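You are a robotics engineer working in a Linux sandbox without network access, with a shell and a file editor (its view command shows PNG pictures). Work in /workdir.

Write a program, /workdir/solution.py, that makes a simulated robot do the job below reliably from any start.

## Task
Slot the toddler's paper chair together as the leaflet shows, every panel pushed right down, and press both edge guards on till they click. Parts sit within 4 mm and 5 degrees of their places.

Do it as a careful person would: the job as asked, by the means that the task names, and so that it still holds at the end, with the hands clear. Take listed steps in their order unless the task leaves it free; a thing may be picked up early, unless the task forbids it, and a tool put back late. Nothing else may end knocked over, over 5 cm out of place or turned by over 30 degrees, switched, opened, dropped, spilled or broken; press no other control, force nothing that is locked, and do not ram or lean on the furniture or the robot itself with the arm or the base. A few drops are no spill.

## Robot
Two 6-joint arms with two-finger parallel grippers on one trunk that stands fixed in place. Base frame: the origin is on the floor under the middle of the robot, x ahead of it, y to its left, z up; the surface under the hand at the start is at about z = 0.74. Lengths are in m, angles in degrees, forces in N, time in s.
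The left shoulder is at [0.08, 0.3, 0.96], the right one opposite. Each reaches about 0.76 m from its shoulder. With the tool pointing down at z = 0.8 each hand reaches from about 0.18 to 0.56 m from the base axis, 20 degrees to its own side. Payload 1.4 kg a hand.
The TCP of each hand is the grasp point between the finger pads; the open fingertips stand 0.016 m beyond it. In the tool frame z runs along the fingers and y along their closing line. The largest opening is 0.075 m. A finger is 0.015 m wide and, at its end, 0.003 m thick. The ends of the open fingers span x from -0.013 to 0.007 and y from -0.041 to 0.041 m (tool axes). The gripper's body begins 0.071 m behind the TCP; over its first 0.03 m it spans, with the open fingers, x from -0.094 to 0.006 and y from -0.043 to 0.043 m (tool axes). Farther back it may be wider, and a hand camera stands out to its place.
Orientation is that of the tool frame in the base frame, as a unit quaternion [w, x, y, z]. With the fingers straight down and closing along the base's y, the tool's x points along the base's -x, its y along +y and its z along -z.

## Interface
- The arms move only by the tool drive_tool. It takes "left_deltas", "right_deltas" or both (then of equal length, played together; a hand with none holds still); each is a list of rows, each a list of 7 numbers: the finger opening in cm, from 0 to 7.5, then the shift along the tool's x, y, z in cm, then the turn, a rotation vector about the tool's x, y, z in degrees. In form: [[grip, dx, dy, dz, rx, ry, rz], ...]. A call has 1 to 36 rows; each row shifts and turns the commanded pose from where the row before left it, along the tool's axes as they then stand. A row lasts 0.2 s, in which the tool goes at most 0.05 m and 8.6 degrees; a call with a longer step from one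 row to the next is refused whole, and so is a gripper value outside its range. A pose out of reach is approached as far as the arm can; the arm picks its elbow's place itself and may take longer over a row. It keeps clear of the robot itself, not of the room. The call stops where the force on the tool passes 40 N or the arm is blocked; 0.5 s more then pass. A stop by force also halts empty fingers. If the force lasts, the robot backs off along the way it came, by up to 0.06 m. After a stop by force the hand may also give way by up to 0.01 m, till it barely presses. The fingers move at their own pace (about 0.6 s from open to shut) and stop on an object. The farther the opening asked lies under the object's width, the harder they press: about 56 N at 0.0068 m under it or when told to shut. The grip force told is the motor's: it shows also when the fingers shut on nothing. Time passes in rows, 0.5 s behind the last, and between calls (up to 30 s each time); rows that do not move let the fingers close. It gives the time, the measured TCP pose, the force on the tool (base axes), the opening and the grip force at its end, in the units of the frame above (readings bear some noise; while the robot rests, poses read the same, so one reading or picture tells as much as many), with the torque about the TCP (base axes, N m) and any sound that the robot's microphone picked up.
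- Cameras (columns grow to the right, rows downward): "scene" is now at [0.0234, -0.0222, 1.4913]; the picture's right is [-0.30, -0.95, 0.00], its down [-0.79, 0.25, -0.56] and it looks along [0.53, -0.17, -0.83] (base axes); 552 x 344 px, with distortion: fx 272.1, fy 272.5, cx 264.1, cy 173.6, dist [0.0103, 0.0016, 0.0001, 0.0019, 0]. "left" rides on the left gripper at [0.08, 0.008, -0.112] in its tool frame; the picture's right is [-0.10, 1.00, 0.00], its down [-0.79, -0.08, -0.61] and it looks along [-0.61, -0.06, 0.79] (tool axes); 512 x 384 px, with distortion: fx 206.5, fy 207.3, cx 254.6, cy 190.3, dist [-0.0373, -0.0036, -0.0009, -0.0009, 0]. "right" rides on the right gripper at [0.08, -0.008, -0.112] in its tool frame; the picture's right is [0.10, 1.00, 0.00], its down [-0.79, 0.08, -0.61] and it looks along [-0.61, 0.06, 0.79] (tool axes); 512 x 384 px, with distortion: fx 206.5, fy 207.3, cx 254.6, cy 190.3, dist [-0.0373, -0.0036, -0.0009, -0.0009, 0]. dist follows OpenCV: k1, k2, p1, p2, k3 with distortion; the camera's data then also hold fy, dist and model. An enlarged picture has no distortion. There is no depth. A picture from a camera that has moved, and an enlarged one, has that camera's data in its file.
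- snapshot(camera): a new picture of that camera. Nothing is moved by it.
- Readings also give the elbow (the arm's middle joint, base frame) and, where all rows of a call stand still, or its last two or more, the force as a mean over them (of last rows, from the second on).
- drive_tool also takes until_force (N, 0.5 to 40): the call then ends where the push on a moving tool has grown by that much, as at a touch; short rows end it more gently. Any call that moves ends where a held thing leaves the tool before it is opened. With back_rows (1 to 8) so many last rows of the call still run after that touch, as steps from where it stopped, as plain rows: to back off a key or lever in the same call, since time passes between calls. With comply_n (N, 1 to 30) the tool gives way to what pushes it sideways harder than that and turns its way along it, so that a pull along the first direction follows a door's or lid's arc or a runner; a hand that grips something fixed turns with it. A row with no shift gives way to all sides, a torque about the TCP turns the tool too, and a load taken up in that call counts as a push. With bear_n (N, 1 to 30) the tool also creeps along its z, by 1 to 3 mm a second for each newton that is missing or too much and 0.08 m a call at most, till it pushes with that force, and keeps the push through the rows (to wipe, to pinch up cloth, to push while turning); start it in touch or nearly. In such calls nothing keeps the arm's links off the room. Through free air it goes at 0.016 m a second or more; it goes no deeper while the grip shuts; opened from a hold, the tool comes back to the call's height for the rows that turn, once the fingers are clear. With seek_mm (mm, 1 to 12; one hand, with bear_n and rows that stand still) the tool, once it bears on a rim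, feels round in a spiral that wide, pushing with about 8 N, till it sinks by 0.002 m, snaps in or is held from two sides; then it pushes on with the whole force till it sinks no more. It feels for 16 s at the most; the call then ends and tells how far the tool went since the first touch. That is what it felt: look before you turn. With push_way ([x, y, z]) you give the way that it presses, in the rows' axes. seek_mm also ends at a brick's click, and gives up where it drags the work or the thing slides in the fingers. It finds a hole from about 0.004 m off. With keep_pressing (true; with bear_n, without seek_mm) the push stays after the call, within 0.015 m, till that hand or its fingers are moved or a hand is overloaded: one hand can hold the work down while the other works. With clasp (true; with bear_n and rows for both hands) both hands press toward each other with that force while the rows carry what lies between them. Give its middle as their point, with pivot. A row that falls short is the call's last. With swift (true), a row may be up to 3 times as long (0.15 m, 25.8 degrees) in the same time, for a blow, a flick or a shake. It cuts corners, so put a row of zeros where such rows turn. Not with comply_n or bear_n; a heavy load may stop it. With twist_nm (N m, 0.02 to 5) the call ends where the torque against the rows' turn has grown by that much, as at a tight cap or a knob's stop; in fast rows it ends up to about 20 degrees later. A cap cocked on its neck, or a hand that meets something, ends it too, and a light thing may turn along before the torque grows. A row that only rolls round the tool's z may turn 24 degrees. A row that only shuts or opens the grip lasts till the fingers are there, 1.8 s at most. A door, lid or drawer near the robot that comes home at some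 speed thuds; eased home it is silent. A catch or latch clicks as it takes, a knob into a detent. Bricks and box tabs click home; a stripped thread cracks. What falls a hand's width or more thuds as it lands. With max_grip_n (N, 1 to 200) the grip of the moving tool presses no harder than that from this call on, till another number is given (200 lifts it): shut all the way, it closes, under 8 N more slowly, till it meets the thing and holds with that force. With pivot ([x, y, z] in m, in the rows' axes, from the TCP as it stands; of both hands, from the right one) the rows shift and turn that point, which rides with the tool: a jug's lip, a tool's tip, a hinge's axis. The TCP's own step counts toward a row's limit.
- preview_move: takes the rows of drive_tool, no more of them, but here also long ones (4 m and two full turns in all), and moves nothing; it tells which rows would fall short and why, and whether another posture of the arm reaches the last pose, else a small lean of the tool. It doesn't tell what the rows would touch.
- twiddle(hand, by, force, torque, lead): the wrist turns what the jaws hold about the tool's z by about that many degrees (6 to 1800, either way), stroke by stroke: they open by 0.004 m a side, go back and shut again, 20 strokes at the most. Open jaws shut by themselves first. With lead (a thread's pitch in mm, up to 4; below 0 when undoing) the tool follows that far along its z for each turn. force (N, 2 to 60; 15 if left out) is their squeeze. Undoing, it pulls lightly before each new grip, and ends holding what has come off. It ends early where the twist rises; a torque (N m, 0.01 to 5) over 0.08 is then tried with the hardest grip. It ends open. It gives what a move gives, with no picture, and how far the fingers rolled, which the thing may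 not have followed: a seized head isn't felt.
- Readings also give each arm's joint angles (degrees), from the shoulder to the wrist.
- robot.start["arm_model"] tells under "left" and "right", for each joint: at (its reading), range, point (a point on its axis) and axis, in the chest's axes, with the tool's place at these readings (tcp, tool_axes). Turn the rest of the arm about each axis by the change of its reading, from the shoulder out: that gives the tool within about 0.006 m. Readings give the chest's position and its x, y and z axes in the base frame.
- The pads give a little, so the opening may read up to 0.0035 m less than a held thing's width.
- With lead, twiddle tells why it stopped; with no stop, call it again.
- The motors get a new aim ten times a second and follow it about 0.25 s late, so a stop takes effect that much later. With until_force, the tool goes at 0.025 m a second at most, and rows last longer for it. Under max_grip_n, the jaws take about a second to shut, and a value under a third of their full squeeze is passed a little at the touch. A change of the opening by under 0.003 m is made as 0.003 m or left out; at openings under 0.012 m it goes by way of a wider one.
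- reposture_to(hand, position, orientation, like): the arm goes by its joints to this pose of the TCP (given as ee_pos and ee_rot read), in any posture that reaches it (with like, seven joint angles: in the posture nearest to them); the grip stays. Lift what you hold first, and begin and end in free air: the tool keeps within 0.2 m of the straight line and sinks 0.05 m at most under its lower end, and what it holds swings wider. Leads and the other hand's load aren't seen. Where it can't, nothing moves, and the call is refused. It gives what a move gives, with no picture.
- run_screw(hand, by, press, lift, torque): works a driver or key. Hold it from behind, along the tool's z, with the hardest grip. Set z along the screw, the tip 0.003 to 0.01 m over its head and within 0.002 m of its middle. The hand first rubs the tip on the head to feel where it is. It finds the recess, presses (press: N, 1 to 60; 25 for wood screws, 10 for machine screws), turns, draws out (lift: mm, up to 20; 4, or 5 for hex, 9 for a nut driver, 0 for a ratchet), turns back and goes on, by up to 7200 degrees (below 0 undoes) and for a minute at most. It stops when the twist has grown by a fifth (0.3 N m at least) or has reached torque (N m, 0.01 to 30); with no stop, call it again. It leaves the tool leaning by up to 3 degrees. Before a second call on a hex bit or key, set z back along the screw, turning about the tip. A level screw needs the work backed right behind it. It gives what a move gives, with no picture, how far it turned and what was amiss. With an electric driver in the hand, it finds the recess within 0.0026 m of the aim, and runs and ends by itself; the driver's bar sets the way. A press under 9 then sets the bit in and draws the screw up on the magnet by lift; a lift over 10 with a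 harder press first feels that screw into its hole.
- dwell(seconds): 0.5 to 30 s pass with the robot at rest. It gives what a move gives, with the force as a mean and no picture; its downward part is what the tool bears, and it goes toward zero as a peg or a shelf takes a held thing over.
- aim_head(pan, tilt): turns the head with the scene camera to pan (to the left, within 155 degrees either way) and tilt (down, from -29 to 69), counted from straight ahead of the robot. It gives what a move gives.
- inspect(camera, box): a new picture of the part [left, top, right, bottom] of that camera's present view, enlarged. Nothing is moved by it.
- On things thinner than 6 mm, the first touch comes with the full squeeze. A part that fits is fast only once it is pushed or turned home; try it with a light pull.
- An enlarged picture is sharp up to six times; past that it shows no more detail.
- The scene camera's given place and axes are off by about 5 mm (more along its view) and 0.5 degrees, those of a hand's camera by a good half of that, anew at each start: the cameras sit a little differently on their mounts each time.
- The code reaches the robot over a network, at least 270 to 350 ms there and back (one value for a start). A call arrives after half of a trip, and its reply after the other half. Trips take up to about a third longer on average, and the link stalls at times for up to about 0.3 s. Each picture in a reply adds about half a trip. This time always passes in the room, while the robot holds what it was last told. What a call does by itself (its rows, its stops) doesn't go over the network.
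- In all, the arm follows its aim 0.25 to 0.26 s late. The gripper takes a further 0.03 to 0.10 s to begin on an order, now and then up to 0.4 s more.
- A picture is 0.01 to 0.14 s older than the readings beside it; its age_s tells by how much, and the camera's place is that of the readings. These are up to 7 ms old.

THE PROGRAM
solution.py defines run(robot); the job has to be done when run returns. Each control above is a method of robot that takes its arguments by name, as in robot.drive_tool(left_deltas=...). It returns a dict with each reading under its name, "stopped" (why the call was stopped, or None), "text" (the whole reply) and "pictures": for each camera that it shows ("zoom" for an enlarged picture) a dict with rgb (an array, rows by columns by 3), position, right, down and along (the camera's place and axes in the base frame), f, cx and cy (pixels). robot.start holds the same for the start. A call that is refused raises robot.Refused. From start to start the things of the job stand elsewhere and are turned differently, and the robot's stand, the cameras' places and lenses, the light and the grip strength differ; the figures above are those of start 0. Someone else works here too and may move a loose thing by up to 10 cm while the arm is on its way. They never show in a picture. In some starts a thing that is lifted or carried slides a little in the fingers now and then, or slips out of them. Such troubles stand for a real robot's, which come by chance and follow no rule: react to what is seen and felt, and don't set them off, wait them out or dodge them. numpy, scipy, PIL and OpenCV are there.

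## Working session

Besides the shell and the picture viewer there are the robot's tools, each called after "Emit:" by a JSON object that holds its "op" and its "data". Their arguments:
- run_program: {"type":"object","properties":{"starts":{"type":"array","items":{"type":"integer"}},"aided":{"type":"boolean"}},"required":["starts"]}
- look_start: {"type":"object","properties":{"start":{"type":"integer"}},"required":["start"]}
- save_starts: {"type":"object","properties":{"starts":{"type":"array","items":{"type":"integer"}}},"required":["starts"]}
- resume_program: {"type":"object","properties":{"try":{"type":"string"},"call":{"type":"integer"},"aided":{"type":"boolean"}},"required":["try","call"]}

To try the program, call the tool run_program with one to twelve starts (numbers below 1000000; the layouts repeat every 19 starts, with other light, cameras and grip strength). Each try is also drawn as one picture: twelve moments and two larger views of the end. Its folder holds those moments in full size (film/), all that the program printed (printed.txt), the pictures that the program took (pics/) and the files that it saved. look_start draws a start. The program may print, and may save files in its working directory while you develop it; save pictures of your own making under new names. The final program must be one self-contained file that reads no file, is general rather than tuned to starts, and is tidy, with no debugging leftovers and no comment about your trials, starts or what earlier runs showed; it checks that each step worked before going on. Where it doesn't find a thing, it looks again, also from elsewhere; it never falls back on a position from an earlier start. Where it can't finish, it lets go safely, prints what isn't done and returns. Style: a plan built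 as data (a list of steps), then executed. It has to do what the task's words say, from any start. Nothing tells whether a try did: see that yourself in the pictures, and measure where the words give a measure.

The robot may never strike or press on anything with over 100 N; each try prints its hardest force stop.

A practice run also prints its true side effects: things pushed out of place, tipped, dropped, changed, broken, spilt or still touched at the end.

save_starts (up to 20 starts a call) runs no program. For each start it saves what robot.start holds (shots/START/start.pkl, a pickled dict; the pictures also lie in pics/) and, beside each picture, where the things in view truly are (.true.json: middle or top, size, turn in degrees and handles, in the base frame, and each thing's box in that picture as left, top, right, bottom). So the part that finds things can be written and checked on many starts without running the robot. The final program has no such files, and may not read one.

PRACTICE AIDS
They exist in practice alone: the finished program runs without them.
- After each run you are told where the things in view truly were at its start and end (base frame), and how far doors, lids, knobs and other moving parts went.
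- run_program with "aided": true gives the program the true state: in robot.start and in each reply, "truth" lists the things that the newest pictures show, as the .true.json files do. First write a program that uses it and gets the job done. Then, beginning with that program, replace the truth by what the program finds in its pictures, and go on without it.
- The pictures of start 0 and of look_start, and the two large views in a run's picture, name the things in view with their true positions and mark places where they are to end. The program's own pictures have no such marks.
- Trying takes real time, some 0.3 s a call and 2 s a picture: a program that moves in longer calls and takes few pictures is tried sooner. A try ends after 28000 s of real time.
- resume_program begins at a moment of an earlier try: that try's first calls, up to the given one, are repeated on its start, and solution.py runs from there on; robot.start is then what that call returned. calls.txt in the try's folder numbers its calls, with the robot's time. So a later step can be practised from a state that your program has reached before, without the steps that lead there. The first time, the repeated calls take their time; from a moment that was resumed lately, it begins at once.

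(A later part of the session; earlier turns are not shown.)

```bash
cd /workdir/dev; cat src/30_vision.py
```

```text
# ---------------------------------------------------------------- fitting outlines to pictures

DIRECTIONS = 12
COLOURS = {  # log red / green, log green / blue, and how far each may be off
    "brown": (0.17, 0.28, 0.11, 0.14), "red": (0.58, 0.62, 0.22, 0.3), "yellow": (0.2, 1.0, 0.18, 0.35),
    "green": (-0.5, 0.37, 0.2, 0.2), "grey": (0.0, -0.03, 0.07, 0.1), "table": (-0.12, 0.07, 0.08, 0.1)}


def camera_pose(picture):
    axes = np.array([picture["right"], picture["down"], picture["along"]]).T
    return pose(Rotation.from_matrix(axes).as_matrix(), picture["position"])


class View:
    """An undistorted picture, its camera's pose and the bodies that may hide something in it."""

    def __init__(self, picture, T, covers=()):
        self.T, self.covers = T, list(covers)
        self.f, self.centre = picture["f"], np.array([picture["cx"], picture["cy"]])
        self.rgb = picture["rgb"]
        if "dist" in picture:
            lens = np.array([[self.f, 0, picture["cx"]], [0, picture["fy"], picture["cy"]], [0, 0, 1]])
            even = lens.copy()
            even[1, 1] = self.f
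            self.rgb = cv2.undistort(self.rgb, lens, np.array(picture["dist"]), None, even)
        self.size = np.array(self.rgb.shape[1::-1])
        self.tones = cv2.GaussianBlur(np.log(self.rgb.astype(np.float32) + 12), (0, 0), 0.8)
        self.maps = {}

    def project(self, points):
        local = (points - self.T[:3, 3]) @ self.T[:3, :3]
        return self.f * local[..., :2] / np.maximum(local[..., 2:], 0.01) + self.centre

    def rays(self, pixels):
        return np.c_[(np.reshape(pixels, (-1, 2)) - self.centre) / self.f, np.ones(np.size(pixels) // 2)] @ self.T[:3, :3].T

    def on_level(self, pixels, z):
        rays = self.rays(pixels)
        return self.T[:3, 3] + rays * (z - self.T[2, 3]) / rays[:, 2:]

    def box_round(self, points, most):
        """The part of the picture that shows these points, enlarged at most so many times."""
        pixels = self.project(points)
        half = self.size / 2 * np.clip(((np.ptp(pixels, axis=0) + 12) / self.size).max(), 1 / most, 1)
        middle = ((pixels.max(0) + pixels.min(0)) / 2).clip(half, self.size - half)
        return np.r_[middle - half, middle + half].astype(int).tolist()

    def holds(self, pixels, margin=3):
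        return ((pixels > margin) & (pixels < self.size - 1 - margin)).all(-1)

    def colour_map(self, colour):
        if colour not in self.maps:
            warm, pale, warm_off, pale_off = COLOURS[colour]
            r, g, b = cv2.split(self.tones)
            self.maps[colour] = np.exp(-0.5 * (((r - g - warm) / warm_off) ** 2 + ((g - b - pale) / pale_off) ** 2) ** 2)
        return self.maps[colour]

    def blank(self, colour, bodies, z):
        """Takes out of a colour's map what the bodies cover of a level."""
        pixels = np.argwhere(self.colour_map(colour) > 0.02)[:, ::-1]
        columns, rows = pixels[hidden(self.on_level(pixels, z), self.T[:3, 3], bodies)].T
        self.maps[colour][rows, columns] = 0

    def at(self, layer, points):
        pixels = np.clip(self.project(points) + 0.5, 0, self.size - 1).astype(int)
        return layer[pixels[..., 1], pixels[..., 0]]

    def colour_at(self, colour, points):
        return self.at(self.colour_map(colour), points)

    def edge_maps(self, blur):
        """For each direction, how strongly the picture shows an edge that runs that way."""
        if 0 not in self.maps:
            gx, gy = (cv2.Sobel(self.tones, cv2.CV_32F, *d, scale=1 / 8) for d in ((1, 0), (0, 1)))
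            layers = []
            for angle in np.arange(DIRECTIONS) * np.pi / DIRECTIONS:
                c, s = np.cos(angle), np.sin(angle)
                line = cv2.warpAffine(np.outer(np.arange(9) == 4, np.ones(9)).astype(np.float32),
                                      cv2.getRotationMatrix2D((4, 4), -angle / DEG, 1), (9, 9))
                step = cv2.filter2D(cv2.addWeighted(gy, c, gx, -s, 0), -1, line / line.sum())
                step = np.sqrt(cv2.transform(step * step, np.ones((1, 3))))
                layers.append(step * step / (step * step + 0.04 ** 2))
            layers = np.array(layers)
            self.maps[0] = layers - 0.7 * layers.mean(0)
        if blur not in self.maps:
            self.maps[blur] = np.array([np.pad(cv2.GaussianBlur(m, (0, 0), blur)[1:-1, 1:-1], 1) for m in self.maps[0]])
        return self.maps[blur]

    def profiles(self, pixels, halves, reach):
        """Edge strength across each piece of edge, in half pixels from -reach to reach."""
        normals = unit(halves) @ [[0, 1], [-1, 0]]
        steps = np.arange(-reach - 1.5, reach + 1.6, 0.5)
        grid = (pixels[:, None, None] + normals[:, None, None] * steps[:, None, None]
                + halves[:, None, None] * np.linspace(-1, 1, 7)[:, None])
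        grid = grid.reshape(len(pixels), -1, 2).astype(np.float32)
        strips = cv2.remap(self.tones, grid, None, cv2.INTER_LINEAR, borderMode=cv2.BORDER_REPLICATE)
        strips = strips.reshape(len(pixels), len(steps), 7, 3)
        tone = np.concatenate([strips.mean(2), 1.5 * strips[..., 0].std(2)[..., None]], axis=2)
        return normals, np.linalg.norm(tone[:, 4:] - tone[:, :-4], axis=2) / 2


class Freedom:
    """Bodies and cameras that may have moved together, about a pivot pose, by about sigma."""

    def __init__(self, members, pivot, sigma):
        self.members, self.pivot, self.sigma = list(members), pose(turn_of(pivot), pivot[:3, 3]), sigma
        self.gone, self.home = np.zeros(6), self.pivot

    def move_to(self, pivot):
        self.move(twist(self.pivot, pivot))
        self.gone = twist(self.home, self.pivot)

    def move(self, step):
        motion = moved(self.pivot, step) @ inverse(self.pivot)
        for member in self.members:
            member.T = motion @ member.T
        self.pivot = moved(self.pivot, step)
        self.gone += step

    def sign(self, body, view):
        return (body in self.members) - (view in self.members)


def hidden(points, eye, bodies):
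    """Which points have a box of one of the bodies between them and the eye."""
    result = np.zeros(len(points), bool)

    def crosses(start, ray, length, boxes):
        near, far = np.full((len(start), len(boxes)), body.shape.skin), length[:, None]
        for k in range(3):
            a, b = ((boxes[:, end, k] - start[:, k, None]) / ray[:, k, None] for end in (0, 1))
            near, far = np.maximum(near, np.minimum(a, b)), np.minimum(far, np.maximum(a, b))
        return (near < far).any(1)

    for body in dict.fromkeys(bodies):
        local = inverse(body.T)
        start = apply(local, points)
        ray = apply(local, eye) - start
        length = np.linalg.norm(ray, axis=1)
        ray = ray / length[:, None] + 1e-9
        near = np.flatnonzero(~result & crosses(start, ray, length, body.shape.hull[None]))
        result[near] = crosses(start[near], ray[near], length[near], body.shape.boxes + [[0.2 * MM], [-0.2 * MM]])
    return result


def seen_edges(view, body, bodies, margin=3):
    """Indices of the body's pieces of edge that the view should show."""
    shape, eye = body.shape, view.T[:3, 3]
    points = apply(body.T, shape.middle)
    pixels = view.project(points)
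    toward = unit(apply(inverse(body.T), eye) - shape.middle)
    facing = (shape.faces * toward[:, None]).sum(2).max(1) > 0.02
    ahead = (points - eye) @ view.T[:3, 2] > 0.03
    long = np.linalg.norm(view.project(apply(body.T, shape.middle + shape.half)) - pixels, axis=1) > 0.7
    index = np.flatnonzero(facing & ahead & long & view.holds(pixels, margin))
    return index[~hidden(points[index], eye, list(bodies) + view.covers)]


def edge_score(view, points, angles, blur):
    """Mean edge strength under candidate sets of points (candidates, points, 3)."""
    pixels = np.clip(view.project(points) + 0.5, 0, view.size - 1).astype(int)
    layer = np.round(angles * DIRECTIONS / np.pi).astype(int) % DIRECTIONS
    return view.edge_maps(blur)[layer, pixels[..., 1], pixels[..., 0]].mean(-1)


def search(freedom, views, bodies, others=(), tries=1500):
    """Moves one freedom to where its edges best meet those of the pictures, within about 3 sigma."""
    random = np.random.default_rng(0)
    groups = []
    for view in views:
        parts = [(freedom.sign(b, view), b, seen_edges(view, b, [*bodies, *others]))
                 for b in bodies if freedom.sign(b, view)]
        if sum(len(index) for *_, index in parts) < 12:
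            continue
        points = np.vstack([apply(b.T, b.shape.middle[index]) for _, b, index in parts])
        tips = np.vstack([apply(b.T, (b.shape.middle + b.shape.half)[index]) for _, b, index in parts])
        way = view.project(tips) - view.project(points)
        angles = np.arctan2(way[:, 1], way[:, 0]) % np.pi
        alike = np.cos(2 * (angles[:, None] - angles[None, ::4])) > 0.8
        rarity = 1 / np.sqrt(1 + alike.sum(1))
        pick = random.choice(len(points), min(220, len(points)), replace=False, p=rarity / rarity.sum())
        groups.append((view, parts[0][0], apply(inverse(freedom.pivot), points[pick]), angles[pick]))
    if not groups:
        return

    def score(steps, blur):
        turns = Rotation.from_rotvec(steps[:, 3:]).as_matrix()
        total = -0.004 * (((steps + freedom.gone) / freedom.sigma) ** 2).sum(1)
        for view, sign, points, angles in groups:
            if sign > 0:
                points = points @ turns.transpose(0, 2, 1) + steps[:, None, :3]
            else:
                points = (points - steps[:, None, :3]) @ turns
            total += edge_score(view, apply(freedom.pivot, points), angles, blur) * min(1, len(angles) / 120)
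        return total

    steps = random.normal(size=(tries, 6)) * freedom.sigma - freedom.gone
    steps[0] = 0
    for blur, keep, scatter in ((4, 60, 0.4), (4, 40, 0.25), (2, 25, 0.15), (2, 15, 0.08), (1, 8, 0.04)):
        best = steps[np.argsort(-score(steps, blur))[:keep]]
        children = best[random.integers(keep, size=tries // 3)]
        mixed = (best[random.integers(keep, size=len(children))] - best[random.integers(keep, size=len(children))])
        steps = np.vstack([best, children + random.normal(size=children.shape) * freedom.sigma * scatter * 0.5
                           + mixed * random.random((len(children), 1)) * 0.6])
    freedom.move(steps[score(steps, 1).argmax()])


def refine(freedoms, views, bodies, others=(), reaches=(5, 4, 3, 2, 2, 2)):
    """Least squares on the nearest edges. Returns the freedoms' covariances."""
    sigma = np.concatenate([f.sigma for f in freedoms])
    everything = [*bodies, *others]
    for k, reach in enumerate(reaches):
        if k in (0, 3):
            seen = [(view, body, seen_edges(view, body, everything)) for view in views for body in bodies
                    if any(f.sign(body, view) for f in freedoms)]
        normal = np.diag(sigma ** -2.0)
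        right = -np.concatenate([f.gone for f in freedoms]) / sigma ** 2
        for view, body, index in seen:
            if not len(index):
                continue
            points, normals, offsets, weights = edge_offsets(view, body, index, reach)
            local = (points - view.T[:3, 3]) @ view.T[:3, :3]
            slope = np.c_[normals, -(normals * local[:, :2]).sum(1) / local[:, 2]] * view.f / local[:, 2:]
            slope = slope @ view.T[:3, :3].T
            rows = np.hstack([f.sign(body, view) * np.hstack([slope @ f.pivot[:3, :3], np.cross(
                points - f.pivot[:3, 3], slope) @ f.pivot[:3, :3]]) for f in freedoms])
            weights = weights / (1 + (offsets / (0.35 * reach)) ** 2) / 1.2 ** 2
            normal += rows.T @ (rows * weights[:, None])
            right += rows.T @ (offsets * weights)
        step = np.linalg.solve(normal, right)
        for k, freedom in enumerate(freedoms):
            freedom.move(step[6 * k:6 * k + 6])
    return np.sqrt(np.diag(np.linalg.inv(normal))).reshape(-1, 6)


def edge_offsets(view, body, index, reach):
    """For pieces of edge: where they are, their normals in the picture, how far off the picture's edge is, its weight."""
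    points = apply(body.T, body.shape.middle[index])
    pixels = view.project(points)
    halves = view.project(apply(body.T, (body.shape.middle + body.shape.half)[index])) - pixels
    normals, strength = view.profiles(pixels, halves, reach)
    before, here, after = strength[:, :-2], strength[:, 1:-1], strength[:, 2:]
    steps = np.arange(-reach, reach + 0.1, 0.5)
    clear = here ** 2 / (here ** 2 + 0.04 ** 2) * ((here > before) & (here >= after) & (here > 0.015))
    rows, best = np.arange(len(index)), (clear * np.sqrt(here) * np.exp(-(steps / reach) ** 2)).argmax(1)
    before, here, after = before[rows, best], here[rows, best], after[rows, best]
    offsets = steps[best] + 0.25 * (after - before) / np.maximum(2 * here - before - after, 1e-6) * (clear[rows, best] > 0)
    return points, normals, offsets, clear[rows, best]


def agreement(views, bodies, others, ends_only=False):
    """The share of the bodies' visible edges that the pictures show in their place, and their number."""
    hits = []
    for view, body in itertools.product(views, bodies):
        index = seen_edges(view, body, [body, *(b for b in others if b is not body)])
        index = index[body.shape.at_end[index]] if ends_only else index
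        if len(index):
            _, _, offsets, weights = edge_offsets(view, body, index, 3)
            hits += list((abs(offsets) < 1.1) & (weights > 0.25))
    return (np.mean(hits) if hits else 0.0), len(hits)


def match(freedom, views, bodies, others, widths, enough):
    """Fits one freedom, searching ever more widely till enough of the edges agree. Returns their share.

    A wider search has to do clearly better to be believed.
    """
    best, sigma = None, freedom.sigma
    for width in widths:
        freedom.move_to(freedom.home)
        freedom.sigma = sigma * width
        if width >= 1:
            search(freedom, views, bodies, others, int(1500 * width))
        refine([freedom], views, bodies, others, (3, 2, 2))
        share, count = agreement(views, bodies, [*bodies, *others])
        if best is None or share > best[0] + 0.05 + 3 / max(count, 1):
            best = share, freedom.pivot, freedom.sigma
        if best[0] >= enough:
            break
    freedom.move_to(best[1])
    freedom.sigma = best[2]
    return best[0]


def slide(view, body, others, most=0.015, step=0.5 * MM):
    """Moves a painted board along its length to where its ends and notches best bound the paint in a picture."""
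    (low, high), boxes, eye = body.shape.hull, body.shape.boxes, view.T[:3, 3]
    face = np.sign(apply(inverse(body.T), eye)[1]) * high[1]
    grid = np.array([(x, face, z) for z in np.arange(low[2] + 3 * MM, high[2] - 2 * MM, 2 * MM)
                     for x in np.arange(low[0] - most, high[0] + most, step)])
    inside = ((grid[:, None] >= boxes[:, 0]) & (grid[:, None] <= boxes[:, 1]))[..., ::2].all(2).any(1)
    points = apply(body.T, grid)
    shown = view.holds(view.project(points)) & ~hidden(points, eye, [b for b in others if b is not body] + view.covers)
    if (shown & inside).any():
        hues = np.diff(view.at(view.tones, points))
        unlike = np.linalg.norm(hues - np.median(hues[shown & inside], axis=0), axis=1)
        votes = np.clip((0.24 - unlike) / 0.1, -1, 1) * shown
        count = int(most / step)
        best = max(range(-count, count + 1), key=lambda k: np.roll(inside, k) @ votes - 0.03 * k * k)
        body.T = body.T @ shift(X * best * step)


def sweep(view, bodies, xs, ys, yaws, others=(), plain=None, roll=0.0):
    """Yields distinct poses on a level grid for the first body, with the rest riding on it, the likeliest first.

    They are clear of the others; plain gives points on the body that should all look equally bright.
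    """
    home = [b.T for b in bodies]
    rides = [pose(X * roll) @ inverse(home[0]) @ T for T in home]
    places = np.array(list(itertools.product(xs, ys, [home[0][2, 3]])))
    middle = places.mean(0)
    random, scores = np.random.default_rng(0), []
    for yaw in yaws:
        for body, ride in zip(bodies, rides):
            body.T = pose(Z * yaw, middle) @ ride
        seen = [(b, seen_edges(view, b, bodies, margin=-1000)) for b in bodies]
        points = np.vstack([apply(b.T, b.shape.middle[index]) for b, index in seen])
        way = view.project(np.vstack([apply(b.T, (b.shape.middle + b.shape.half)[index]) for b, index in seen]))
        way -= view.project(points)
        pick = random.permutation(len(points))[:160]
        offsets = (places - middle)[:, None]
        colour = np.mean([view.colour_at(b.colour, apply(b.T, b.shape.inside[:max(8, 48 // len(bodies))]) + offsets).mean(1)
                          for b in bodies], axis=0)
        score, likely = 0.3 * colour, colour > 0.5 * colour.max()
        score[likely] += edge_score(view, points[pick] + offsets[likely], np.arctan2(*way[pick].T[::-1]), 2)
        if plain is not None:
            score[likely] -= view.at(view.tones[..., 1], apply(bodies[0].T, plain) + offsets[likely]).std(1)
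        scores.append(score)
    for body, T in zip(bodies, home):
        body.T = T
    found = []
    for k in np.argsort(-np.ravel(scores))[:4000]:
        T = pose(Z * yaws[k // len(places)], places[k % len(places)])
        inside = apply(T @ rides[0], bodies[0].shape.inside)[None]
        distinct = all((abs(twist(T, other)[[0, 1, 5]]) > [0.06, 0.018, 0.15]).any() for other in found)
        if distinct and clearance(inside, np.zeros(inside.shape[1]), others)[0] > 0:
            found.append(T)
            yield T @ rides[0]
```

```bash
cd /workdir/dev; cat src/40_arm.py; cat devwrap.py x3.py x4.py build.py; cat t47.py
```

```text
# ---------------------------------------------------------------- arms

UPPER_ARM, FOREARM, WRIST, WRIST_MOTOR = 0.264, 0.2523, 0.074, 0.075
SHOULDER_OUT, ELBOW_BEND = 0.02, 13.76 * DEG
WRIST_TO_TCP = np.array([0.044, 0.0, 0.166])
JOINTS = [0, 1, 3, 4, 5, 6]
FINGER = [(15, 5, -9, 3), (5, 6, -16, 5), (-5, 6, -26, 8), (-15, 6, -35, 12), (-25, 6, -45, 15),
          (-35, 6, -55, 19), (-45, 7, -68, 23), (-55, 8, -90, 26), (-66, 8, -96, 26)]  # z, x, x, thickness
FINGER_OUTLINE = np.array([(x, 0, z) for z, front, back, _ in FINGER[:4] for x in (front, back)]) * MM


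def hand_balls(opening):
    """Balls (x, y, z, radius) that fill the gripper; the fingers' come first."""
    balls = []
    for z, front, back, thick in FINGER:
        r = thick / 2
        for x in np.linspace(back + r, front - r, int((front - back) / max(thick, 9)) + 2):
            balls += [(x, s * (opening / MM / 2 + r), min(z, 15 - r), r) for s in (-1, 1)]
    balls += [(x, y, -83, 13) for x in (-83, -64, -44, -24, -5) for y in (-32, -11, 11, 32)]
    balls += [(-44, 0, z, 33) for z in (-115, -140, -166)] + [(-85, 0, -103, 16)]
    balls += [(x, 0, -119, 11) for x in (5, 25, 45, 65)] + [(86, 0, -115, 20)]
    return np.array(balls) * MM


@functools.lru_cache(64)
def hand_shape(opening):
    """The gripper as boxes, a little too large, to tell what it hides."""
    boxes = [((-100, 9), (-47, 47), (-97, -68)), ((-80, -10), (-34, 34), (-200, -97))]
    for (z0, *_), (z1, front, back, thick) in zip(FINGER, FINGER[1:]):
        half = opening / MM / 2
        boxes += [((back - 1, front + 1), sorted((s * (half - 1), s * (half + thick + 1))), (z1, z0 + 2)) for s in (-1, 1)]
    return Shape(boxes)


CAMERA_BOOM = Shape([((-10, 72), (-14, 14), (-127, -111)), ((70, 103), (-22, 22), (-132, -98))])
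LINKS = [Shape([((-half, length / MM + 0.8 * half), (-half, half), (-half, half))])
         for length, half in ((UPPER_ARM, 62), (FOREARM, 48), (WRIST, 54), (WRIST_MOTOR, 38))]


class Arm:
    """Kinematics of one arm, for many poses at once."""

    def __init__(self, start, side):
        model = start["arm_model"][side]
        self.side, self.sign = side, 1 if side == "left" else -1
        points = np.array(model["point"]) @ np.array(start["chest axes"]) + start["chest position"]
        self.base = np.r_[points[0, :2], points[1, 2]]
        self.limits = np.array(model["range"])[JOINTS] * DEG
        self.span = self.limits.T + np.array([[5, 55, 22, 5, 15, 5], [-6] * 6]) * DEG  # for corners of a path

    def forward(self, q):
        """Tool poses, and the places of shoulder, elbow, wrist, hand joint and that joint's motor."""
        q = np.atleast_2d(q)
        swing, tip = -self.sign * q[:, :1], q[:, 1:4].sum(1, keepdims=True)
        out = np.cos(swing) * X + np.sin(swing) * Y
        across = np.cross(Z, out)

        def way(angle):
            return np.sin(angle) * out + np.cos(angle) * Z

        shoulder = self.base + SHOULDER_OUT * out
        elbow = shoulder + UPPER_ARM * way(q[:, 1:2])
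        wrist = elbow + FOREARM * way(q[:, 1:2] + q[:, 2:3] - ELBOW_BEND)
        hand = wrist + WRIST * way(tip)
        lean, roll = self.sign * (q[:, 4:5] - np.pi / 2), -self.sign * q[:, 5:]
        z = np.cos(lean) * way(tip) + np.sin(lean) * across
        plain = np.cross(across, way(tip))
        x = np.cos(roll) * plain + np.sin(roll) * np.cross(z, plain)
        T = np.tile(np.eye(4), (len(q), 1, 1))
        T[:, :3, :3] = np.stack([x, np.cross(z, x), z], axis=2)
        T[:, :3, 3] = hand + T[:, :3, :3] @ WRIST_TO_TCP
        return T, np.stack([shoulder, elbow, wrist, hand, hand - WRIST_MOTOR * plain], axis=1)

    def solve(self, T):
        """Joint angles for tool poses, and the room left to the nearest limit (degrees, or mm of reach)."""
        T = np.reshape(T, (-1, 4, 4))
        x, z = T[:, :3, 0], T[:, :3, 2]
        hand = T[:, :3, 3] - T[:, :3, :3] @ WRIST_TO_TCP - self.base
        out = unit(hand * [1, 1, 0])
        across = np.cross(Z, out)
        tip = np.arctan2((z * out).sum(1), z[:, 2]) % (2 * np.pi)
        link = np.sin(tip)[:, None] * out + np.cos(tip)[:, None] * Z
        plain = np.cross(across, link)
        wrist = hand - WRIST * link - SHOULDER_OUT * out
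        reach = np.linalg.norm(wrist, axis=1)
        bend = np.arccos(np.clip((reach ** 2 - UPPER_ARM ** 2 - FOREARM ** 2) / (2 * UPPER_ARM * FOREARM), -1, 1))
        lift = (np.arctan2((wrist * out).sum(1), wrist[:, 2])
                - np.arctan2(FOREARM * np.sin(bend), UPPER_ARM + FOREARM * np.cos(bend)))
        q = np.c_[-self.sign * np.arctan2(out[:, 1], out[:, 0]), lift, bend + ELBOW_BEND, tip - lift - bend - ELBOW_BEND,
                  np.pi / 2 + self.sign * np.arcsin(np.clip((z * across).sum(1), -1, 1)),
                  -self.sign * np.arctan2((x * np.cross(z, plain)).sum(1), (x * plain).sum(1))]
        room = np.minimum(q - self.limits[:, 0], self.limits[:, 1] - q) / DEG - [0, 0, 0, 0, 8, 0]
        return q, np.minimum(room.min(1), (UPPER_ARM + FOREARM - reach) / MM / 2)

    def slopes(self, q):
        """How the tool shifts and turns, in its own axes, with each joint."""
        poses = self.forward(q + np.vstack([np.zeros(6), 1e-4 * np.eye(6)]))[0]
        return np.array([twist(poses[0], T) for T in poses[1:]]).T / 1e-4

    def link_balls(self, joints):
        """Balls along the links, from the places of the joints."""
        rows = [(0, 0.0, 60), (0, 0.35, 50), (0, 0.7, 55), (1, 0.0, 65), (1, 0.25, 50), (1, 0.5, 40), (1, 0.75, 38),
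                (2, 0.0, 44), (2, 0.6, 48), (3, 0.55, 38), (3, 1.0, 40)]
        return (np.stack([joints[:, k] * (1 - s) + joints[:, k + 1] * s for k, s, _ in rows], axis=1),
                np.array([r for *_, r in rows]) * MM)

    def link_bodies(self, q):
        """The links as boxes, to tell what they hide."""
        joints = self.forward(q)[1][0]
        across = unit(np.cross(Z, joints[0] - self.base))
        return [Body("link", link, pose(np.c_[unit(b - a), across, np.cross(unit(b - a), across)], a))
                for a, b, link in zip(joints, joints[1:], LINKS)]


def clearance(centres, radii, bodies, far=0.04):
    """For each set of balls (sets, balls, 3): its least distance from the bodies, up to far."""
    least = np.full(len(centres), far)
    low, high = centres.min((0, 1)) - radii.max() - far, centres.max((0, 1)) + radii.max() + far
    for body in bodies:
        corners = body.corners()
        if (corners.min(0) > high).any() or (corners.max(0) < low).any():
            continue
        local = apply(inverse(body.T), centres)
        hull = body.shape.hull
        sets, balls = np.nonzero((np.maximum(hull[0] - local, local - hull[1]).max(2) < radii + far))
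        if len(sets):
            near = local[sets, balls][:, None]
            outside = np.maximum(body.shape.boxes[:, 0] - near, near - body.shape.boxes[:, 1])
            apart = np.linalg.norm(outside.clip(0), axis=2) + outside.max(2).clip(None, 0)
            np.minimum.at(least, sets, apart.min(1) - radii[balls])
    return least


def overlap(body, others):
    """The share of a body that lies within the outer bounds of others."""
    points = apply(body.T, body.shape.inside)
    return sum(np.mean(((local > other.shape.hull[0]) & (local < other.shape.hull[1])).all(1))
               for other in others for local in [apply(inverse(other.T), points)])


def carried(T, balls):
    """Where balls that ride on the tool are at each of its poses."""
    return balls[:, :3] @ T[:, :3, :3].transpose(0, 2, 1) + T[:, None, :3, 3]


DOWNWARD = np.array([[-1.0, 0, 0], [0, 1, 0], [0, 0, -1]])


def top_grip(at, tilt, spin=0.0):
    """A tool pose in a part's axes: fingers down and closing along y, tipped toward x, spun about the vertical."""
    return pose(Z * spin, at) @ pose(-Y * tilt) @ pose(DOWNWARD)



# ================================================================ DEV ONLY
import pickle as _pk, time as _tm, base64 as _b64, traceback as _tb, sys as _sys, types as _ty, io as _io
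_SH = dict(FRAME=FRAME, BAR=BAR, RIB=RIB, SLAT=SLAT, CHANNEL=CHANNEL, GUARD=GUARD, STAND=STAND, CAMERA_BOOM=CAMERA_BOOM)
_CL = {k: v for k, v in list(globals().items()) if isinstance(v, type) and v.__module__ == Body.__module__}
class _P(_pk.Pickler):
    def persistent_id(s, o):
        if isinstance(o, Shape):
            for k, v in _SH.items():
                if o is v: return 'S' + k
        if isinstance(o, type) and _CL.get(o.__name__) is o: return 'C' + o.__name__
        if isinstance(o, _Rob): return 'R'
    def reducer_override(s, o):
        if type(o) is View:
            d = {k: v for k, v in o.__dict__.items() if k not in ('maps', 'tones', 'rgb')}
            return _blank, (), dict(d, png=cv2.imencode('.png', o.rgb)[1].tobytes())
        return NotImplemented
def _blank(): return View.__new__(View)
def _set(s, d):
    s.__dict__.update(d); s.rgb = cv2.imdecode(np.frombuffer(s.__dict__.pop('png'), 'u1'), 1); s.maps = {}
    s.tones = cv2.GaussianBlur(np.log(s.rgb.astype(np.float32) + 12), (0, 0), 0.8)
View.__setstate__ = _set
_P.persistent_id0 = _P.persistent_id
_P.persistent_id = lambda s, o: 'B' if o is _blank else _P.persistent_id0(s, o)
def _dumps(o):
    f = _io.BytesIO(); _P(f, 4).dump(o); return f.getvalue()
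def _loads(b, rob=None):
    u = _pk.Unpickler(_io.BytesIO(b))
    u.persistent_load = lambda k: _blank if k == 'B' else rob if k == 'R' else _SH[k[1:]] if k[0] == 'S' else _CL[k[1:]]
    return u.load()
class _Rob:
    def __init__(s, robot):
        s.robot, s.start, s.Refused, s.n, s.truth, s.log = robot, robot.start, robot.Refused, 0, robot.start.get('truth'), open('log.pkl', 'ab')
        s.notes = open('notes.txt', 'a')
    def __getattr__(s, name):
        def f(**k):
            s.n += 1
            r = getattr(s.robot, name)(**k)
            if r.get('pictures') and r.get('truth'): s.truth = r['truth']
            c = _DEV.get('cell')
            _pk.dump((s.n, name, k, {a: b for a, b in r.items() if a != 'pictures'}, c and [h.command for h in c.hands]), s.log); s.log.flush()
            if r.get('stopped') or any(w in r.get('text', '').lower() for w in ('sound', 'click', 'thud', 'leant', 'out of reach', 'slid', 'left the', 'heard')) or 'now the measured' in r.get('text', ''):
                _note('call', s.n, name, [l[:200] for l in r['text'].split('\n') if not l.startswith(('left', 'right', 'chest', 'head', 'clock'))])
            return r
        return f
_DEV = {}
_print0 = print
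def print(*a, **k):
    if 'rob' not in _DEV: return _print0(*a, **k)
    _note(*a)
    if not str(a[0] if a else '').startswith('   '): _print0(*a, **k)
def _note(*a):
    r = _DEV['rob']; r.notes.write(' '.join(map(str, a)) + '\n'); r.notes.flush()
def _tw(v): return ' '.join('%.1f' % x for x in v * [1e3, 1e3, 1e3, 57.3, 57.3, 57.3])
_observe0 = Cell.observe
def _observe(s, hand, *a, **k):
    T0, H0, F0 = hand.where(), hand.hold, s.frame.T
    taken = []
    for m in ('hand_view', 'head_view'):
        def g(*a, m=m, **k):
            v = getattr(Cell, m)(s, *a, **k); taken.append(v)
            if m == 'head_view':
                keep = {x: s.__dict__.pop(x) for x in ('hand_view', 'head_view', 'wide')}; rd = s.reading; s.reading = _lite(rd)
                open('obs%03d.pkl' % s.robot.n, 'wb').write(_dumps((s, hand, taken, obs_args)))
                s.__dict__.update(keep); s.reading = rd
            return v
        setattr(s, m, g)
    obs_args = (a, k)
    try:
        return _observe0(s, hand, *a, **k)
    finally:
        del s.hand_view, s.head_view
        st = [b for b in s.things if b.on is not hand]
        ag = lambda v, b: '%.2f/%d' % agreement(v, b, s.things)
        fo = [hand.load] if hand.load else [a[3]] if len(a) > 3 else [p for p, _ in (a[1] if len(a) > 1 else k.get('loose', ()))]
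        _note('obs', s.robot.n, hand.side[0], 'hand', _tw(twist(T0, hand.where())), '| hold', _tw(twist(inverse(H0), inverse(hand.hold))) if hand.load else '',
              '| all', ag(taken[:-1], st), ag(taken[-1:], st), 'part', ag(taken[:-1], fo), ag(taken[-1:], fo), '| fr', _tw(twist(F0, s.frame.T))[:9])
Cell.observe = _observe
def _lite(r): return {k: v for k, v in r.items() if k != 'pictures'}
def _check(cell, tag):
    rd = cell.reading; cell.reading = _lite(rd)
    open('ck_%s.pkl' % tag, 'wb').write(_dumps(cell)); cell.reading = rd
    _note('== checkpoint', tag, 'call', cell.robot.n, 'clock', rd.get('clock'), _tm.strftime('%H:%M:%S'))
def _cell(robot):
    rob = _DEV['rob'] = _Rob(robot)
    if _CK:
        cs = [(_loads(_b64.b64decode(b), rob), n) for b, n in _CK]
        cell, rob.n = min(cs, key=lambda c: abs(c[0].reading['clock'] - robot.start['clock']) + 100 * sum(np.abs(np.subtract(c[0].reading[k], robot.start[k])).sum() for k in ('left_ee_pos', 'right_ee_pos')))
        cell.reading.update(robot.start)
    else:
        cell = Cell(rob)
    _DEV['cell'] = cell
    return cell
def _rel(cell):
    """truth of the parts in chair axes"""
    cell.head_view(); T = cell.robot.truth
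    if not T: return
    f = [t for t in T if 'frame' in t['name']][0]; F = inverse(pose(Z * (f['yaw'] + 90) * DEG, [*f['centre'][:2], .74]))
    places = [s.place[:3, 3] * 1e3 for s in PLAN[1:-1]]; good = []; out = []
    for t in T:
        if not any(k in t['name'] for k in ('bar', 'rib', 'chan', 'slat', 'guard')) or 'yaw' not in t: continue
        p = apply(F, t['centre']) * 1e3; d = min(np.linalg.norm(p - q) for q in places); a = (t['yaw'] - f['yaw'] + 45) % 90 - 45
        if d < 3.6 and abs(a) < 4 and t['tilt'] < 4: good.append(d)
        elif abs(p[1]) < 170 or t['tilt'] > 15: out.append('%s %s %d %d' % (t['name'][-6:], p.round().astype(int), a, t['tilt']))
    print('TRUE in place', len(good), 'worst %.1f' % max(good, default=0), '; off:', out)
def _layout(robot):
    f = [t for t in robot.start['truth'] if 'frame' in t['name']][0]['centre']
    L = [(.41,-.103),(.572,-.097),(.413,-.021),(.374,.083),(.441,-.021),(.481,.047),(.471,.028),(.448,-.05),(.421,.05),(.566,-.082),(.428,-.059),(.492,-.004),(.414,.015),(.48,.081),(.496,.012),(.475,-.088),(.493,.143),(.444,.027),(.431,.017)]
    return int(np.linalg.norm(np.array(L) - f[:2], axis=1).argmin())
_CK, _CKN = None, 0


def run(robot):
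    cell=_cell(robot)
    try:
        if not _CK and not cell.beyond: cell.open_view()
        for k in range(getattr(cell,'next',0),len(PLAN)):
            print('   ####',k,PLAN[k].part)
            if not carry_out(cell,PLAN[k]):
                give_up(cell,PLAN[k:]); break
            cell.next=k+1; _check(cell,str(k))
        else: print('done')
    except Exception: print(_tb.format_exc()[-500:])
    _rel(cell)
_DROPS = {2: [('green slat', 1, .06)], 4: [('channel', 3, .08), ('yellow slat', 1, .08)], 6: [('middle rib', 1, .07)], 8: [('front bar', 1, .06), ('red slat', 1, .07)]}
_count = collections.Counter(); _pick0 = pick_up
def pick_up(cell, hand, part, grip):
    _count[part.name] += 1
    for name, nth, h in _DROPS.get(_DEV.get('layout'), ()):
        if name == part.name and nth == _count[name]:
            hand.take(part, grasp(cell, hand, part, grip)); hand.straight(raised(hand.where(), h), 0.15)
            print('test drop of', name)
            hand.grip(grip.width + .008); hand.opening = 0.0; hand.straight(raised(hand.where(), .1 - h + .01), 0.15); hand.grip(0)
    return _pick0(cell, hand, part, grip)
def run(robot):
    cell=_cell(robot); _DEV['layout']=_layout(robot); failed=[]
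    try:
        if not _CK and not cell.beyond: cell.open_view()
        for k in range(getattr(cell,'next',0),len(PLAN)):
            print('   ####',k,PLAN[k].part)
            if failed and (k==len(PLAN)-1 or 'rib' in PLAN[k].part and 'bar' in failed[0]): continue
            if not carry_out(cell,PLAN[k]):
                give_up(cell,PLAN[k:k+1]); failed.append(PLAN[k].part); _rel(cell)
                if len(failed)>2: break
            cell.next=k+1; _check(cell,str(k))
        else: print('done')
    except Exception: print(_tb.format_exc()[-500:])
    _rel(cell)
"""build.py [experiment.py] [runfolder:tag ...]: writes /workdir/solution.py; 'final' = no dev code"""
import sys,glob,base64,re
src=''.join(open(f).read() for f in sorted(glob.glob('/workdir/dev/src/[1-9]*.py')))
a=sys.argv[1:]
if a[0]!='final':
    src+=open('/workdir/dev/devwrap.py').read()
    cks=[]
    for x in a[1:]:
        r,t=x.split(':'); d='/workdir/runs/'+r; n=re.findall(r'== checkpoint %s call (\d+)'%t,open(d+'/notes.txt').read())[-1]
        cks.append((base64.b64encode(open(d+'/ck_%s.pkl'%t,'rb').read()),int(n))); print('resume',r,'at call',n)
    src+="_CK = %r\n"%cks
    src+=open('/workdir/dev/'+a[0]).read()
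open('/workdir/solution.py','w').write(src.rstrip()+'\n')
from t46 import *
route=Hand.route
def spy(h,a,b):
    t=time.time(); p=route(h,a,b)
    if h.load:
        for q in p:
            T=h.offsets.true(q)[0][0]@h.hold; sys.stderr.write('   %s %s yaw %d pitch %d roll %d\n'%((q/DEG).round(),T[:3,3].round(2),heading(T)/DEG,np.arcsin(T[2,0])/DEG,np.arctan2(T[2,1],T[2,2])/DEG))
        sys.stderr.write('   t %.1f\n'%(time.time()-t))
    return p
Hand.route=spy
for a in sys.argv[1:]:
    n,k=map(int,a.split(':')); sys.stderr.write(a+'\n'); path_of(n,k)
```

```bash
cd /workdir/dev; cat t46.py t44.py t48.py sim.py dv.py; cat drop.py
```

```text
"""landing poses after slips on the way: t46.py tag layouts... -> /tmp/land_TAG_N.pkl"""
from t44 import *
import drop
def upto(cell,k):
    ch=sorted([b for b in cell.things if b.shape is CHANNEL],key=lambda b:-b.T[1,3])
    for s in PLAN[1:k]:
        p=ch.pop(0) if s.part=='channel' else cell.named(s.part); p.T=cell.frame.T@s.place; p.on=cell.frame
class Stop(Exception): pass
def path_of(n,k):
    cell=framed(n); upto(cell,k); trace=[]; play=Hand.play; state={}
    def spy(h,postures,**o):
        if h.load:
            if 'part' not in state: state['part']=h.load; trace.append(h.load.T)
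            trace.extend(h.offsets.true(np.atleast_2d(postures))[0]@h.hold)
            if len(trace)>16: raise Stop
        return play(h,postures,**o)
    Hand.play=spy
    try:
        with contextlib.redirect_stdout(io.StringIO()): PLAN[k].do(cell,PLAN[k].part,PLAN[k].place)
    except Stop: pass
    Hand.play=play
    return cell,state['part'],np.array(trace)
def kind(cell,part,T):
    p=apply(inverse(cell.frame.T),T[:3,3])*1e3; s=apply(inverse(cell.stand.T),T[:3,3])*1e3; low=(apply(T,part.shape.corners)[:,2].min()-.74)*1e3
    where='frame' if abs(p[1])<120 and abs(p[0])<150 else 'stand' if abs(s[1])<140 and abs(s[0])<155 else 'table'
    pitch=abs(np.arcsin(T[2,0]))/DEG; roll=abs(np.arctan2(T[2,1],T[2,2]))/DEG; r=min(roll,180-roll)
    return '%s %s %s %s'%(where,'low' if low<32 else 'mid' if low<110 else 'high','pitched' if pitch>12 else 'level',('up' if roll<90 else 'down') if r<12 else 'flat' if r>78 else 'lean')
if __name__=='__main__':
  for n in map(int,sys.argv[2:]):
    out=[]; rng=np.random.default_rng(n)
    for k in (1+n%2,3+n%3,6+n%4,10+n%3):
        cell,part,tr=path_of(n,k); N=10
        u=np.r_[rng.uniform(2,4,2),rng.uniform(6,13,N-2)].clip(0,len(tr)-1.01); i=u.astype(int)
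        T=np.array([moved(tr[a],twist(tr[a],tr[a+1])*(b-a)) for a,b in zip(i,u)])
        v=(tr[i+1,:3,3]-tr[i,:3,3])/.2*(u>4)[:,None]+rng.normal(size=(N,3))*.03
        w=np.array([Rotation.from_matrix(tr[a+1,:3,:3]@tr[a,:3,:3].T).as_rotvec()/.2 for a in i])+rng.normal(size=(N,3))*.5
        F=drop.field([b for b in [TABLE,*cell.things] if b is not part],[0,-.9,.72],[.95,.9,1.12]); t=time.time()
        E,sp=drop.drop(F,part.shape,T,v,w)
        out+=[(k,cell.things.index(part),a,b) for a,b in zip(T,E)]
        print(n,part.name,'top %.2f'%tr[:,2,3].max(),round(time.time()-t),dict(collections.Counter(kind(cell,part,e) for e in E)),flush=True)
    pickle.dump(out,open('/tmp/land_%s_%d.pkl'%(sys.argv[1],n),'wb'))
"""edge grip ease by pitch"""
from sim import *
import io,contextlib,os
def framed(n):
    c=new(n); f='/tmp/frame%d.pkl'%n
    if not os.path.exists(f):
        with contextlib.redirect_stdout(io.StringIO()): pickle.dump(best_frame_pose(c,[s for s in PLAN if s.place is not None]),open(f,'wb'))
    g=pickle.load(open(f,'rb'))
    if g is not None: c.frame.T=g
    return c
if __name__=='__main__':
  for n in map(int,sys.argv[1:]):
    out=[]
    for k in range(3):
        cell=framed(n); prefill(cell,k); step=PLAN[10+k]; slat=cell.named(step.part); place=step.place; r=[]
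        for pitch,h in ((0,.021),(5,.02),(10,.018),(20,.014)):
            grips=[]
            for spot,swing in itertools.product(range(-45,46,15),range(-30,31,10)):
                T=backed(pose(Z*swing*DEG,X*spot*MM)@pose(-X*(90+pitch)*DEG)@HALF_TURN,0.003)
                grips.append(Grip(T,-T[:3,2],SLAT_WIDTH,.075,30,0))
            poses,obstacles=tool_poses(cell.frame.T@place,grips),cell.fixtures(slat)
            e=cell.right.ease((raised(poses,h),SLAT_WIDTH+.006,obstacles),(backed(raised(poses,h),.03),SLAT_WIDTH+.006,obstacles),(raised(poses,slat_stroke(place)+.025),SLAT_WIDTH,obstacles))
            r.append(int(round(e.max())))
        out.append(r)
    print(n,cell.frame.T[:2,3].round(2),round(heading(cell.frame.T)/DEG),out,flush=True)
from t46 import *
route=Hand.route
def spy(h,start,goal):
    if h.load:
        obstacles=h.cell.obstacles(h); balls=hand_balls(h.opening); riding=h.load.shape.balls
        balls=np.vstack([balls,np.c_[apply(h.hold,riding[:,:3]),riding[:,3]]]); ends=np.array([start,goal]); at=h.room(ends,obstacles,balls)-2*MM
        sys.stderr.write('at ends %s\n'%(at*1e3).round()); c=0
        for p in arches(h.arm,start,goal):
            q=np.vstack([np.linspace(a,b,8) for a,b in zip(p,p[1:])]); need=(at+.03*np.linalg.norm(q[:,None]-ends,axis=2)).min(1).clip(None,.03)
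            r=h.room(q,obstacles,balls); k=(r-need).argmin(); who=min(obstacles,key=lambda b:h.room(q[k:k+1],[b],balls)[0]); c+=1
            if c<7: sys.stderr.write('   mid %s worst at %.1f: %d need %d %s (free %d)\n'%(h.arm.forward(p[2])[0][0,:3,3].round(2),k/8,r[k]*1e3,need[k]*1e3,who.name,h.room(q[k:k+1],[],balls)[0]*1e3))
    return route(h,start,goal)
Hand.route=spy
for a in sys.argv[1:]:
    n,k=map(int,a.split(':')); sys.stderr.write(a+'\n'); path_of(n,k)
"""kinematic mock, no vision"""
from dv import *
import dv
class Mock:
    class Refused(Exception): pass
    def __init__(s,n):
        s.start=pickle.load(open(f'/workdir/shots/{n}/start.pkl','rb')); s.n=n
        s.truth=json.load(open(f'/workdir/shots/{n}/pics/000_scene.true.json'))['things']
        s.r=dict(s.start,text='',stopped=None); s.clock=0; s.told=dict(left=1,right=1); s.calls=0; s.width=lambda h:0
        s.T={h:pose(Rotation.from_quat([*s.r[h+'_ee_rot'][1:],s.r[h+'_ee_rot'][0]]).as_matrix(),s.r[h+'_ee_pos']) for h in('left','right')}
    def drive_tool(s,left_deltas=(),right_deltas=(),**k):
        s.r=dict(s.r); s.clock+=.85+.2*max(len(left_deltas),len(right_deltas)); s.calls+=1
        for h,rows in(('left',left_deltas),('right',right_deltas)):
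            assert len(rows)<=36
            for r in rows:
                assert np.linalg.norm(r[1:4])<=5 and np.linalg.norm(r[4:])<=8.6 and 0<=r[0]<=7.5,r
                if 'until_force' in k: s.clock+=max(0,np.linalg.norm(r[1:4])/2.5-.2)
                s.T[h]=s.T[h]@pose(np.radians(r[4:]),np.array(r[1:4])/100); s.r[h+'_opening']=r[0]/100 or (s.width(h) if s.told[h] else s.r[h+'_opening']); s.told[h]=r[0]
            q=Rotation.from_matrix(s.T[h][:3,:3]).as_quat(); s.r[h+'_ee_pos']=s.T[h][:3,3].copy(); s.r[h+'_ee_rot']=[q[3],*q[:3]]
        return s.r
    def __getattr__(s,n): return lambda **k:s.r
def survey(c):
    if c.beyond: return
    c.wide=Body("v",None,shift([.03,0,1.49]))
    g=lambda n:[t for t in c.robot.truth if n in t['name']]
    c.frame.T=tpose(g('frame')[0],90,.74); b=dict(min(g('bar'),key=lambda t:t['centre'][1])); b['yaw']=(b['yaw']+90)%180-90
    M=tpose(b,0,.74)@shift([0,.119,0])@inverse(c.stand.T)
    for m in c.group(c.stand): m.T=M@m.T
    for t in g('channel'):
        t=dict(t); t['yaw']=(t['yaw']+90)%180-90; c.things.append(Body('channel',CHANNEL,tpose(t)@pose(X*t['tilt']*DEG*(-1 if t['centre'][1]>c.frame.T[1,3]-.3 else 1))))
    for t in g('guard'): c.things.append(Body('guard',GUARD,tpose(t,90)@pose(X*t['tilt']*DEG*np.random.default_rng(int(t['yaw'])+200).choice([-1,1])),'green'))
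    c.beyond=c.unknown_ground()
def observe(c,hand,*a,**k):
    c.robot.clock+=1.5
    hand.offsets.learn(hand.joints(),hand.read(),spread(1,.2)); return []
def patch():
    Cell.wide=None
    Cell.survey=survey; Cell.observe=observe; dv.agreement=lambda *a,**k:(1,100); dv.match=lambda *a:1; dv.find_guards=lambda c:c.waiting("guard")
def new(n):
    patch(); m=Mock(n); c=Cell(m)
    def width(h):
        T=m.T[h]; o=[b for b in c.things if b.shape not in(FRAME,STAND)]
        b=min(o,key=lambda b:clearance(T[None,None,:3,3],np.zeros(1),[b])[0]); y=abs(inverse(b.T)[:3,:3]@T[:3,1])
        return getattr(c,h).last_grip.width-.001
    m.width=width; c.open_view(); c.survey(); return c
def prefill(cell,slats=0):
    chans=sorted([b for b in cell.things if b.shape is CHANNEL],key=lambda b:-b.T[1,3])
    plan=[(cell.named(n),in_chair(x,0,109,90)) for n,x in(('rear bar',BAR_X[1]),('front bar',BAR_X[0]))]
    plan+=[(cell.named(n),in_chair(-33.5,y,119)) for n,y in zip(('right rib','middle rib','left rib'),RIB_Y)]
    plan+=[(b,in_chair(x,0,133.5,90)) for b,x in zip(chans,CHANNEL_X[::-1])]
    plan+=[(cell.named(n+' slat'),in_chair(x,0,f+10,-90)) for n,x,f in zip(('green','yellow','red'),SLAT_X,SLAT_FOOT)][:slats]
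    for p,T in plan: p.T=cell.frame.T@T; p.on=cell.frame
def why(hand,T,opening,obs):
    q,room=hand.offsets.reading(T); P,j=hand.offsets.true(q); balls=hand_balls(opening); balls[balls[:,2]>-.03,3]-=.008
    links,radii=hand.arm.link_balls(j); rid=carried(P,balls)
    own=np.linalg.norm(rid[:,::3,None]-links[:,None,:7],axis=3)-balls[::3,3,None]-radii[:7]
    o=[(b.name,k,round(c*1e3)) for b in obs for k,c in (('h',clearance(rid,balls[:,3],[b])[0]),('l',clearance(links,radii,[b])[0])) if c<.015]
    print('q',(q[0]/DEG).round(),'room',room.round(),'own',round(own.min()*1e3+10),np.unravel_index(own.argmin(),own.shape)[1:],o)
Cell.measure=lambda c,hand,*a:(observe(c,hand),1)[1]
_push=Hand.push
Hand.push=lambda h,f:(_push(h,f),setattr(h.cell,'heard','snap'))
Cell.named=lambda c,n:next(b for b in c.things if b.name==n)
Cell.head_view=lambda *a:None
import glob,pickle,sys,time,json,os
import numpy as np,cv2
np.set_printoptions(precision=3,suppress=True,linewidth=170)
for f in sorted(glob.glob('/workdir/dev/src/[1-9]*.py')): exec(compile(open(f).read(),f,'exec'))
from mont import mont
def load(n): return pickle.load(open('/workdir/runs/'+n+'.pkl','rb'))
def camT(p): return pose(Rotation.from_matrix(np.array([p['right'],p['down'],p['along']]).T).as_matrix(),p['position'])
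def draw(view,bodies,others=(),s=2,gain=1.3,reach=3):
    im=cv2.resize(np.clip(view.rgb[...,::-1]*gain,0,255).astype('u1'),None,fx=s,fy=s,interpolation=cv2.INTER_CUBIC)
    for b in bodies:
        i=seen_edges(view,b,[*bodies,*others])
        if not len(i): continue
        _,_,off,w=edge_offsets(view,b,i,reach)
        A=view.project(apply(b.T,(b.shape.middle-.6*b.shape.half)[i])); B=view.project(apply(b.T,(b.shape.middle+.6*b.shape.half)[i]))
        for a,c,o,k in zip(A,B,off,w):
            cv2.line(im,tuple((((a+.5)*s-.5)*16).astype(int).tolist()),tuple((((c+.5)*s-.5)*16).astype(int).tolist()),(0,255,0) if abs(o)<1.1 and k>.25 else (0,0,255),1,cv2.LINE_AA,4)
    return im
def tpose(t,dyaw=0,z=None):
    c=list(t['centre']); c[2]=c[2] if z is None else z
    return pose([0,0,(t['yaw']+dyaw)*DEG],c)

exec(compile(open('/workdir/dev/devwrap.py').read(),'devwrap','exec'))
Cell.observe=_observe0
loads=_loads; tw=_tw
def obs(run,n):
    """cell, hand, views, (args, kwargs) as they were before that fit"""
    return _loads(open('/workdir/runs/%s/obs%03d.pkl'%(run,n),'rb').read())
def refit(run,n):
    cell,hand,views,(a,k)=obs(run,n); it=iter(views); cell.hand_view=cell.head_view=lambda *a,**k:next(it)
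    T0=hand.where()
    try: cell.observe(hand,*a,**k)
    except Trouble as t: print(t)
    print(run,n,tw(twist(T0,hand.where())),[np.round(agreement([v],[b for b in cell.things if b.on is not hand],cell.things),2) for v in views])
    return cell,hand,views
def logs(run):
    f=open('/workdir/runs/%s/log.pkl'%run,'rb'); o=[]
    while True:
        try: o.append(pickle.load(f))
        except EOFError: return o
"""rigid drops onto static boxes (dev only)"""
import numpy as np
from scipy.spatial.transform import Rotation as R
def field(bodies,lo,hi,v=.004):
    lo=np.array(lo); n=((np.array(hi)-lo)/v).astype(int); best=np.full(n,.009,'f4'); idx=np.full(n,-1,'i2'); B=[]
    for b in bodies:
        boxes=b.shape.boxes
        for a,c in boxes:
            cs=np.array([[x,y,z] for x in(a[0],c[0]) for y in(a[1],c[1]) for z in(a[2],c[2])])@b.T[:3,:3].T+b.T[:3,3]
            i0=np.clip(((cs.min(0)-.009-lo)/v).astype(int),0,n); i1=np.clip(((cs.max(0)+.009-lo)/v).astype(int)+1,0,n)
            if (i1<=i0).any(): continue
            g=np.stack(np.meshgrid(*[lo[k]+(np.arange(i0[k],i1[k])+.5)*v for k in range(3)],indexing='ij'),-1)
            p=(g-b.T[:3,3])@b.T[:3,:3]; o=np.maximum(a-p,p-c); d=np.linalg.norm(o.clip(0),axis=-1)+o.max(-1).clip(None,0)
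            s=tuple(slice(i0[k],i1[k]) for k in range(3)); m=d<best[s]; best[s][m]=d[m]; idx[s][m]=len(B)
            B.append((b.T[:3,:3],b.T[:3,:3]@((a+c)/2)+b.T[:3,3],(c-a)/2))
    return lo,v,idx,[np.array(x) for x in zip(*B)]
def points(shape,r=.003):
    h=shape.hull[1]-r; ax=[np.linspace(-a,a,max(1,int(2*a/.0055)+2)) if a>1e-4 else np.zeros(1) for a in h]
    P=np.array(np.meshgrid(*ax,indexing='ij')).reshape(3,-1).T
    on=(abs(abs(P)-h)<1e-6).sum(1); keep=on>=2
    if h[1]<1e-4: keep|=np.isin(P[:,2],ax[2][len(ax[2])//3::len(ax[2])//3])
    return P[keep]
def drop(F,shape,T,v0,w0,mu=.6,t=1.3,dt=2.5e-4,r=.003):
    lo,vx,idx,(BR,BC,BH)=F; P=points(shape).astype('f4'); N=len(T); x=T[:,:3,3].copy(); Q=T[:,:3,:3].copy(); v=v0.copy(); w=w0.copy()
    s=2*shape.hull[1]; I=(s@s-s*s)/12; n=np.array(idx.shape); flat=idx.ravel(); k=6e5
    for step in range(int(t/dt)):
        if step%4==0:
            W=P@Q.transpose(0,2,1).astype('f4')+(x-lo)[:,None].astype('f4'); c=np.clip((W*(1/vx)).astype('i4'),0,n-1); bi=flat[(c[...,0]*n[1]+c[...,1])*n[2]+c[...,2]]
            b,p=np.nonzero(bi>=0); j=bi[b,p]; Pp=P[p]; BRj=BR[j]; BCj=BC[j]; BHj=BH[j]
        arm=np.einsum('nij,nj->ni',Q[b],Pp); loc=np.einsum('nji,nj->ni',BRj,arm+x[b]-BCj); o=abs(loc)-BHj; op=o.clip(0); d=np.sqrt((op*op).sum(1)); ins=d==0
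        pen=r-d-o.max(1,initial=-9).clip(None,0); m=pen>0; f=np.zeros((N,3)); tq=np.zeros((N,3))
        if m.any():
            nl=np.where(ins[m,None],o[m]==o[m].max(1,keepdims=True),op[m]/(d[m,None]+1e-12))*np.sign(loc[m]); nn=np.einsum('nij,nj->ni',BRj[m],nl)
            bb=b[m]; a=arm[m]-nn*r; u=v[bb]+np.cross(w[bb],a); un=(u*nn).sum(1); ut=u-un[:,None]*nn; cnt=np.bincount(bb,minlength=N)[bb]
            fn=(k*pen[m]-700*un).clip(0)/cnt; sp=np.linalg.norm(ut,axis=1)+1e-9
            ff=nn*fn[:,None]-ut*(np.minimum(mu*fn,900*sp/cnt)/sp)[:,None]; tt=np.cross(a,ff)
            for q in range(3): f[:,q]=np.bincount(bb,ff[:,q],N); tq[:,q]=np.bincount(bb,tt[:,q],N)
        v+=(f-[0,0,9.81])*dt; wl=np.einsum('nji,nj->ni',Q,w); wl+=(np.einsum('nji,nj->ni',Q,tq)-np.cross(wl,I*wl))/I*dt; w=np.einsum('nij,nj->ni',Q,wl)
        x+=v*dt; Q=R.from_rotvec(w*dt).as_matrix()@Q
    out=np.tile(np.eye(4),(N,1,1)); out[:,:3,:3]=R.from_matrix(Q).as_matrix(); out[:,:3,3]=x
    return out,np.linalg.norm(v,axis=1)
```

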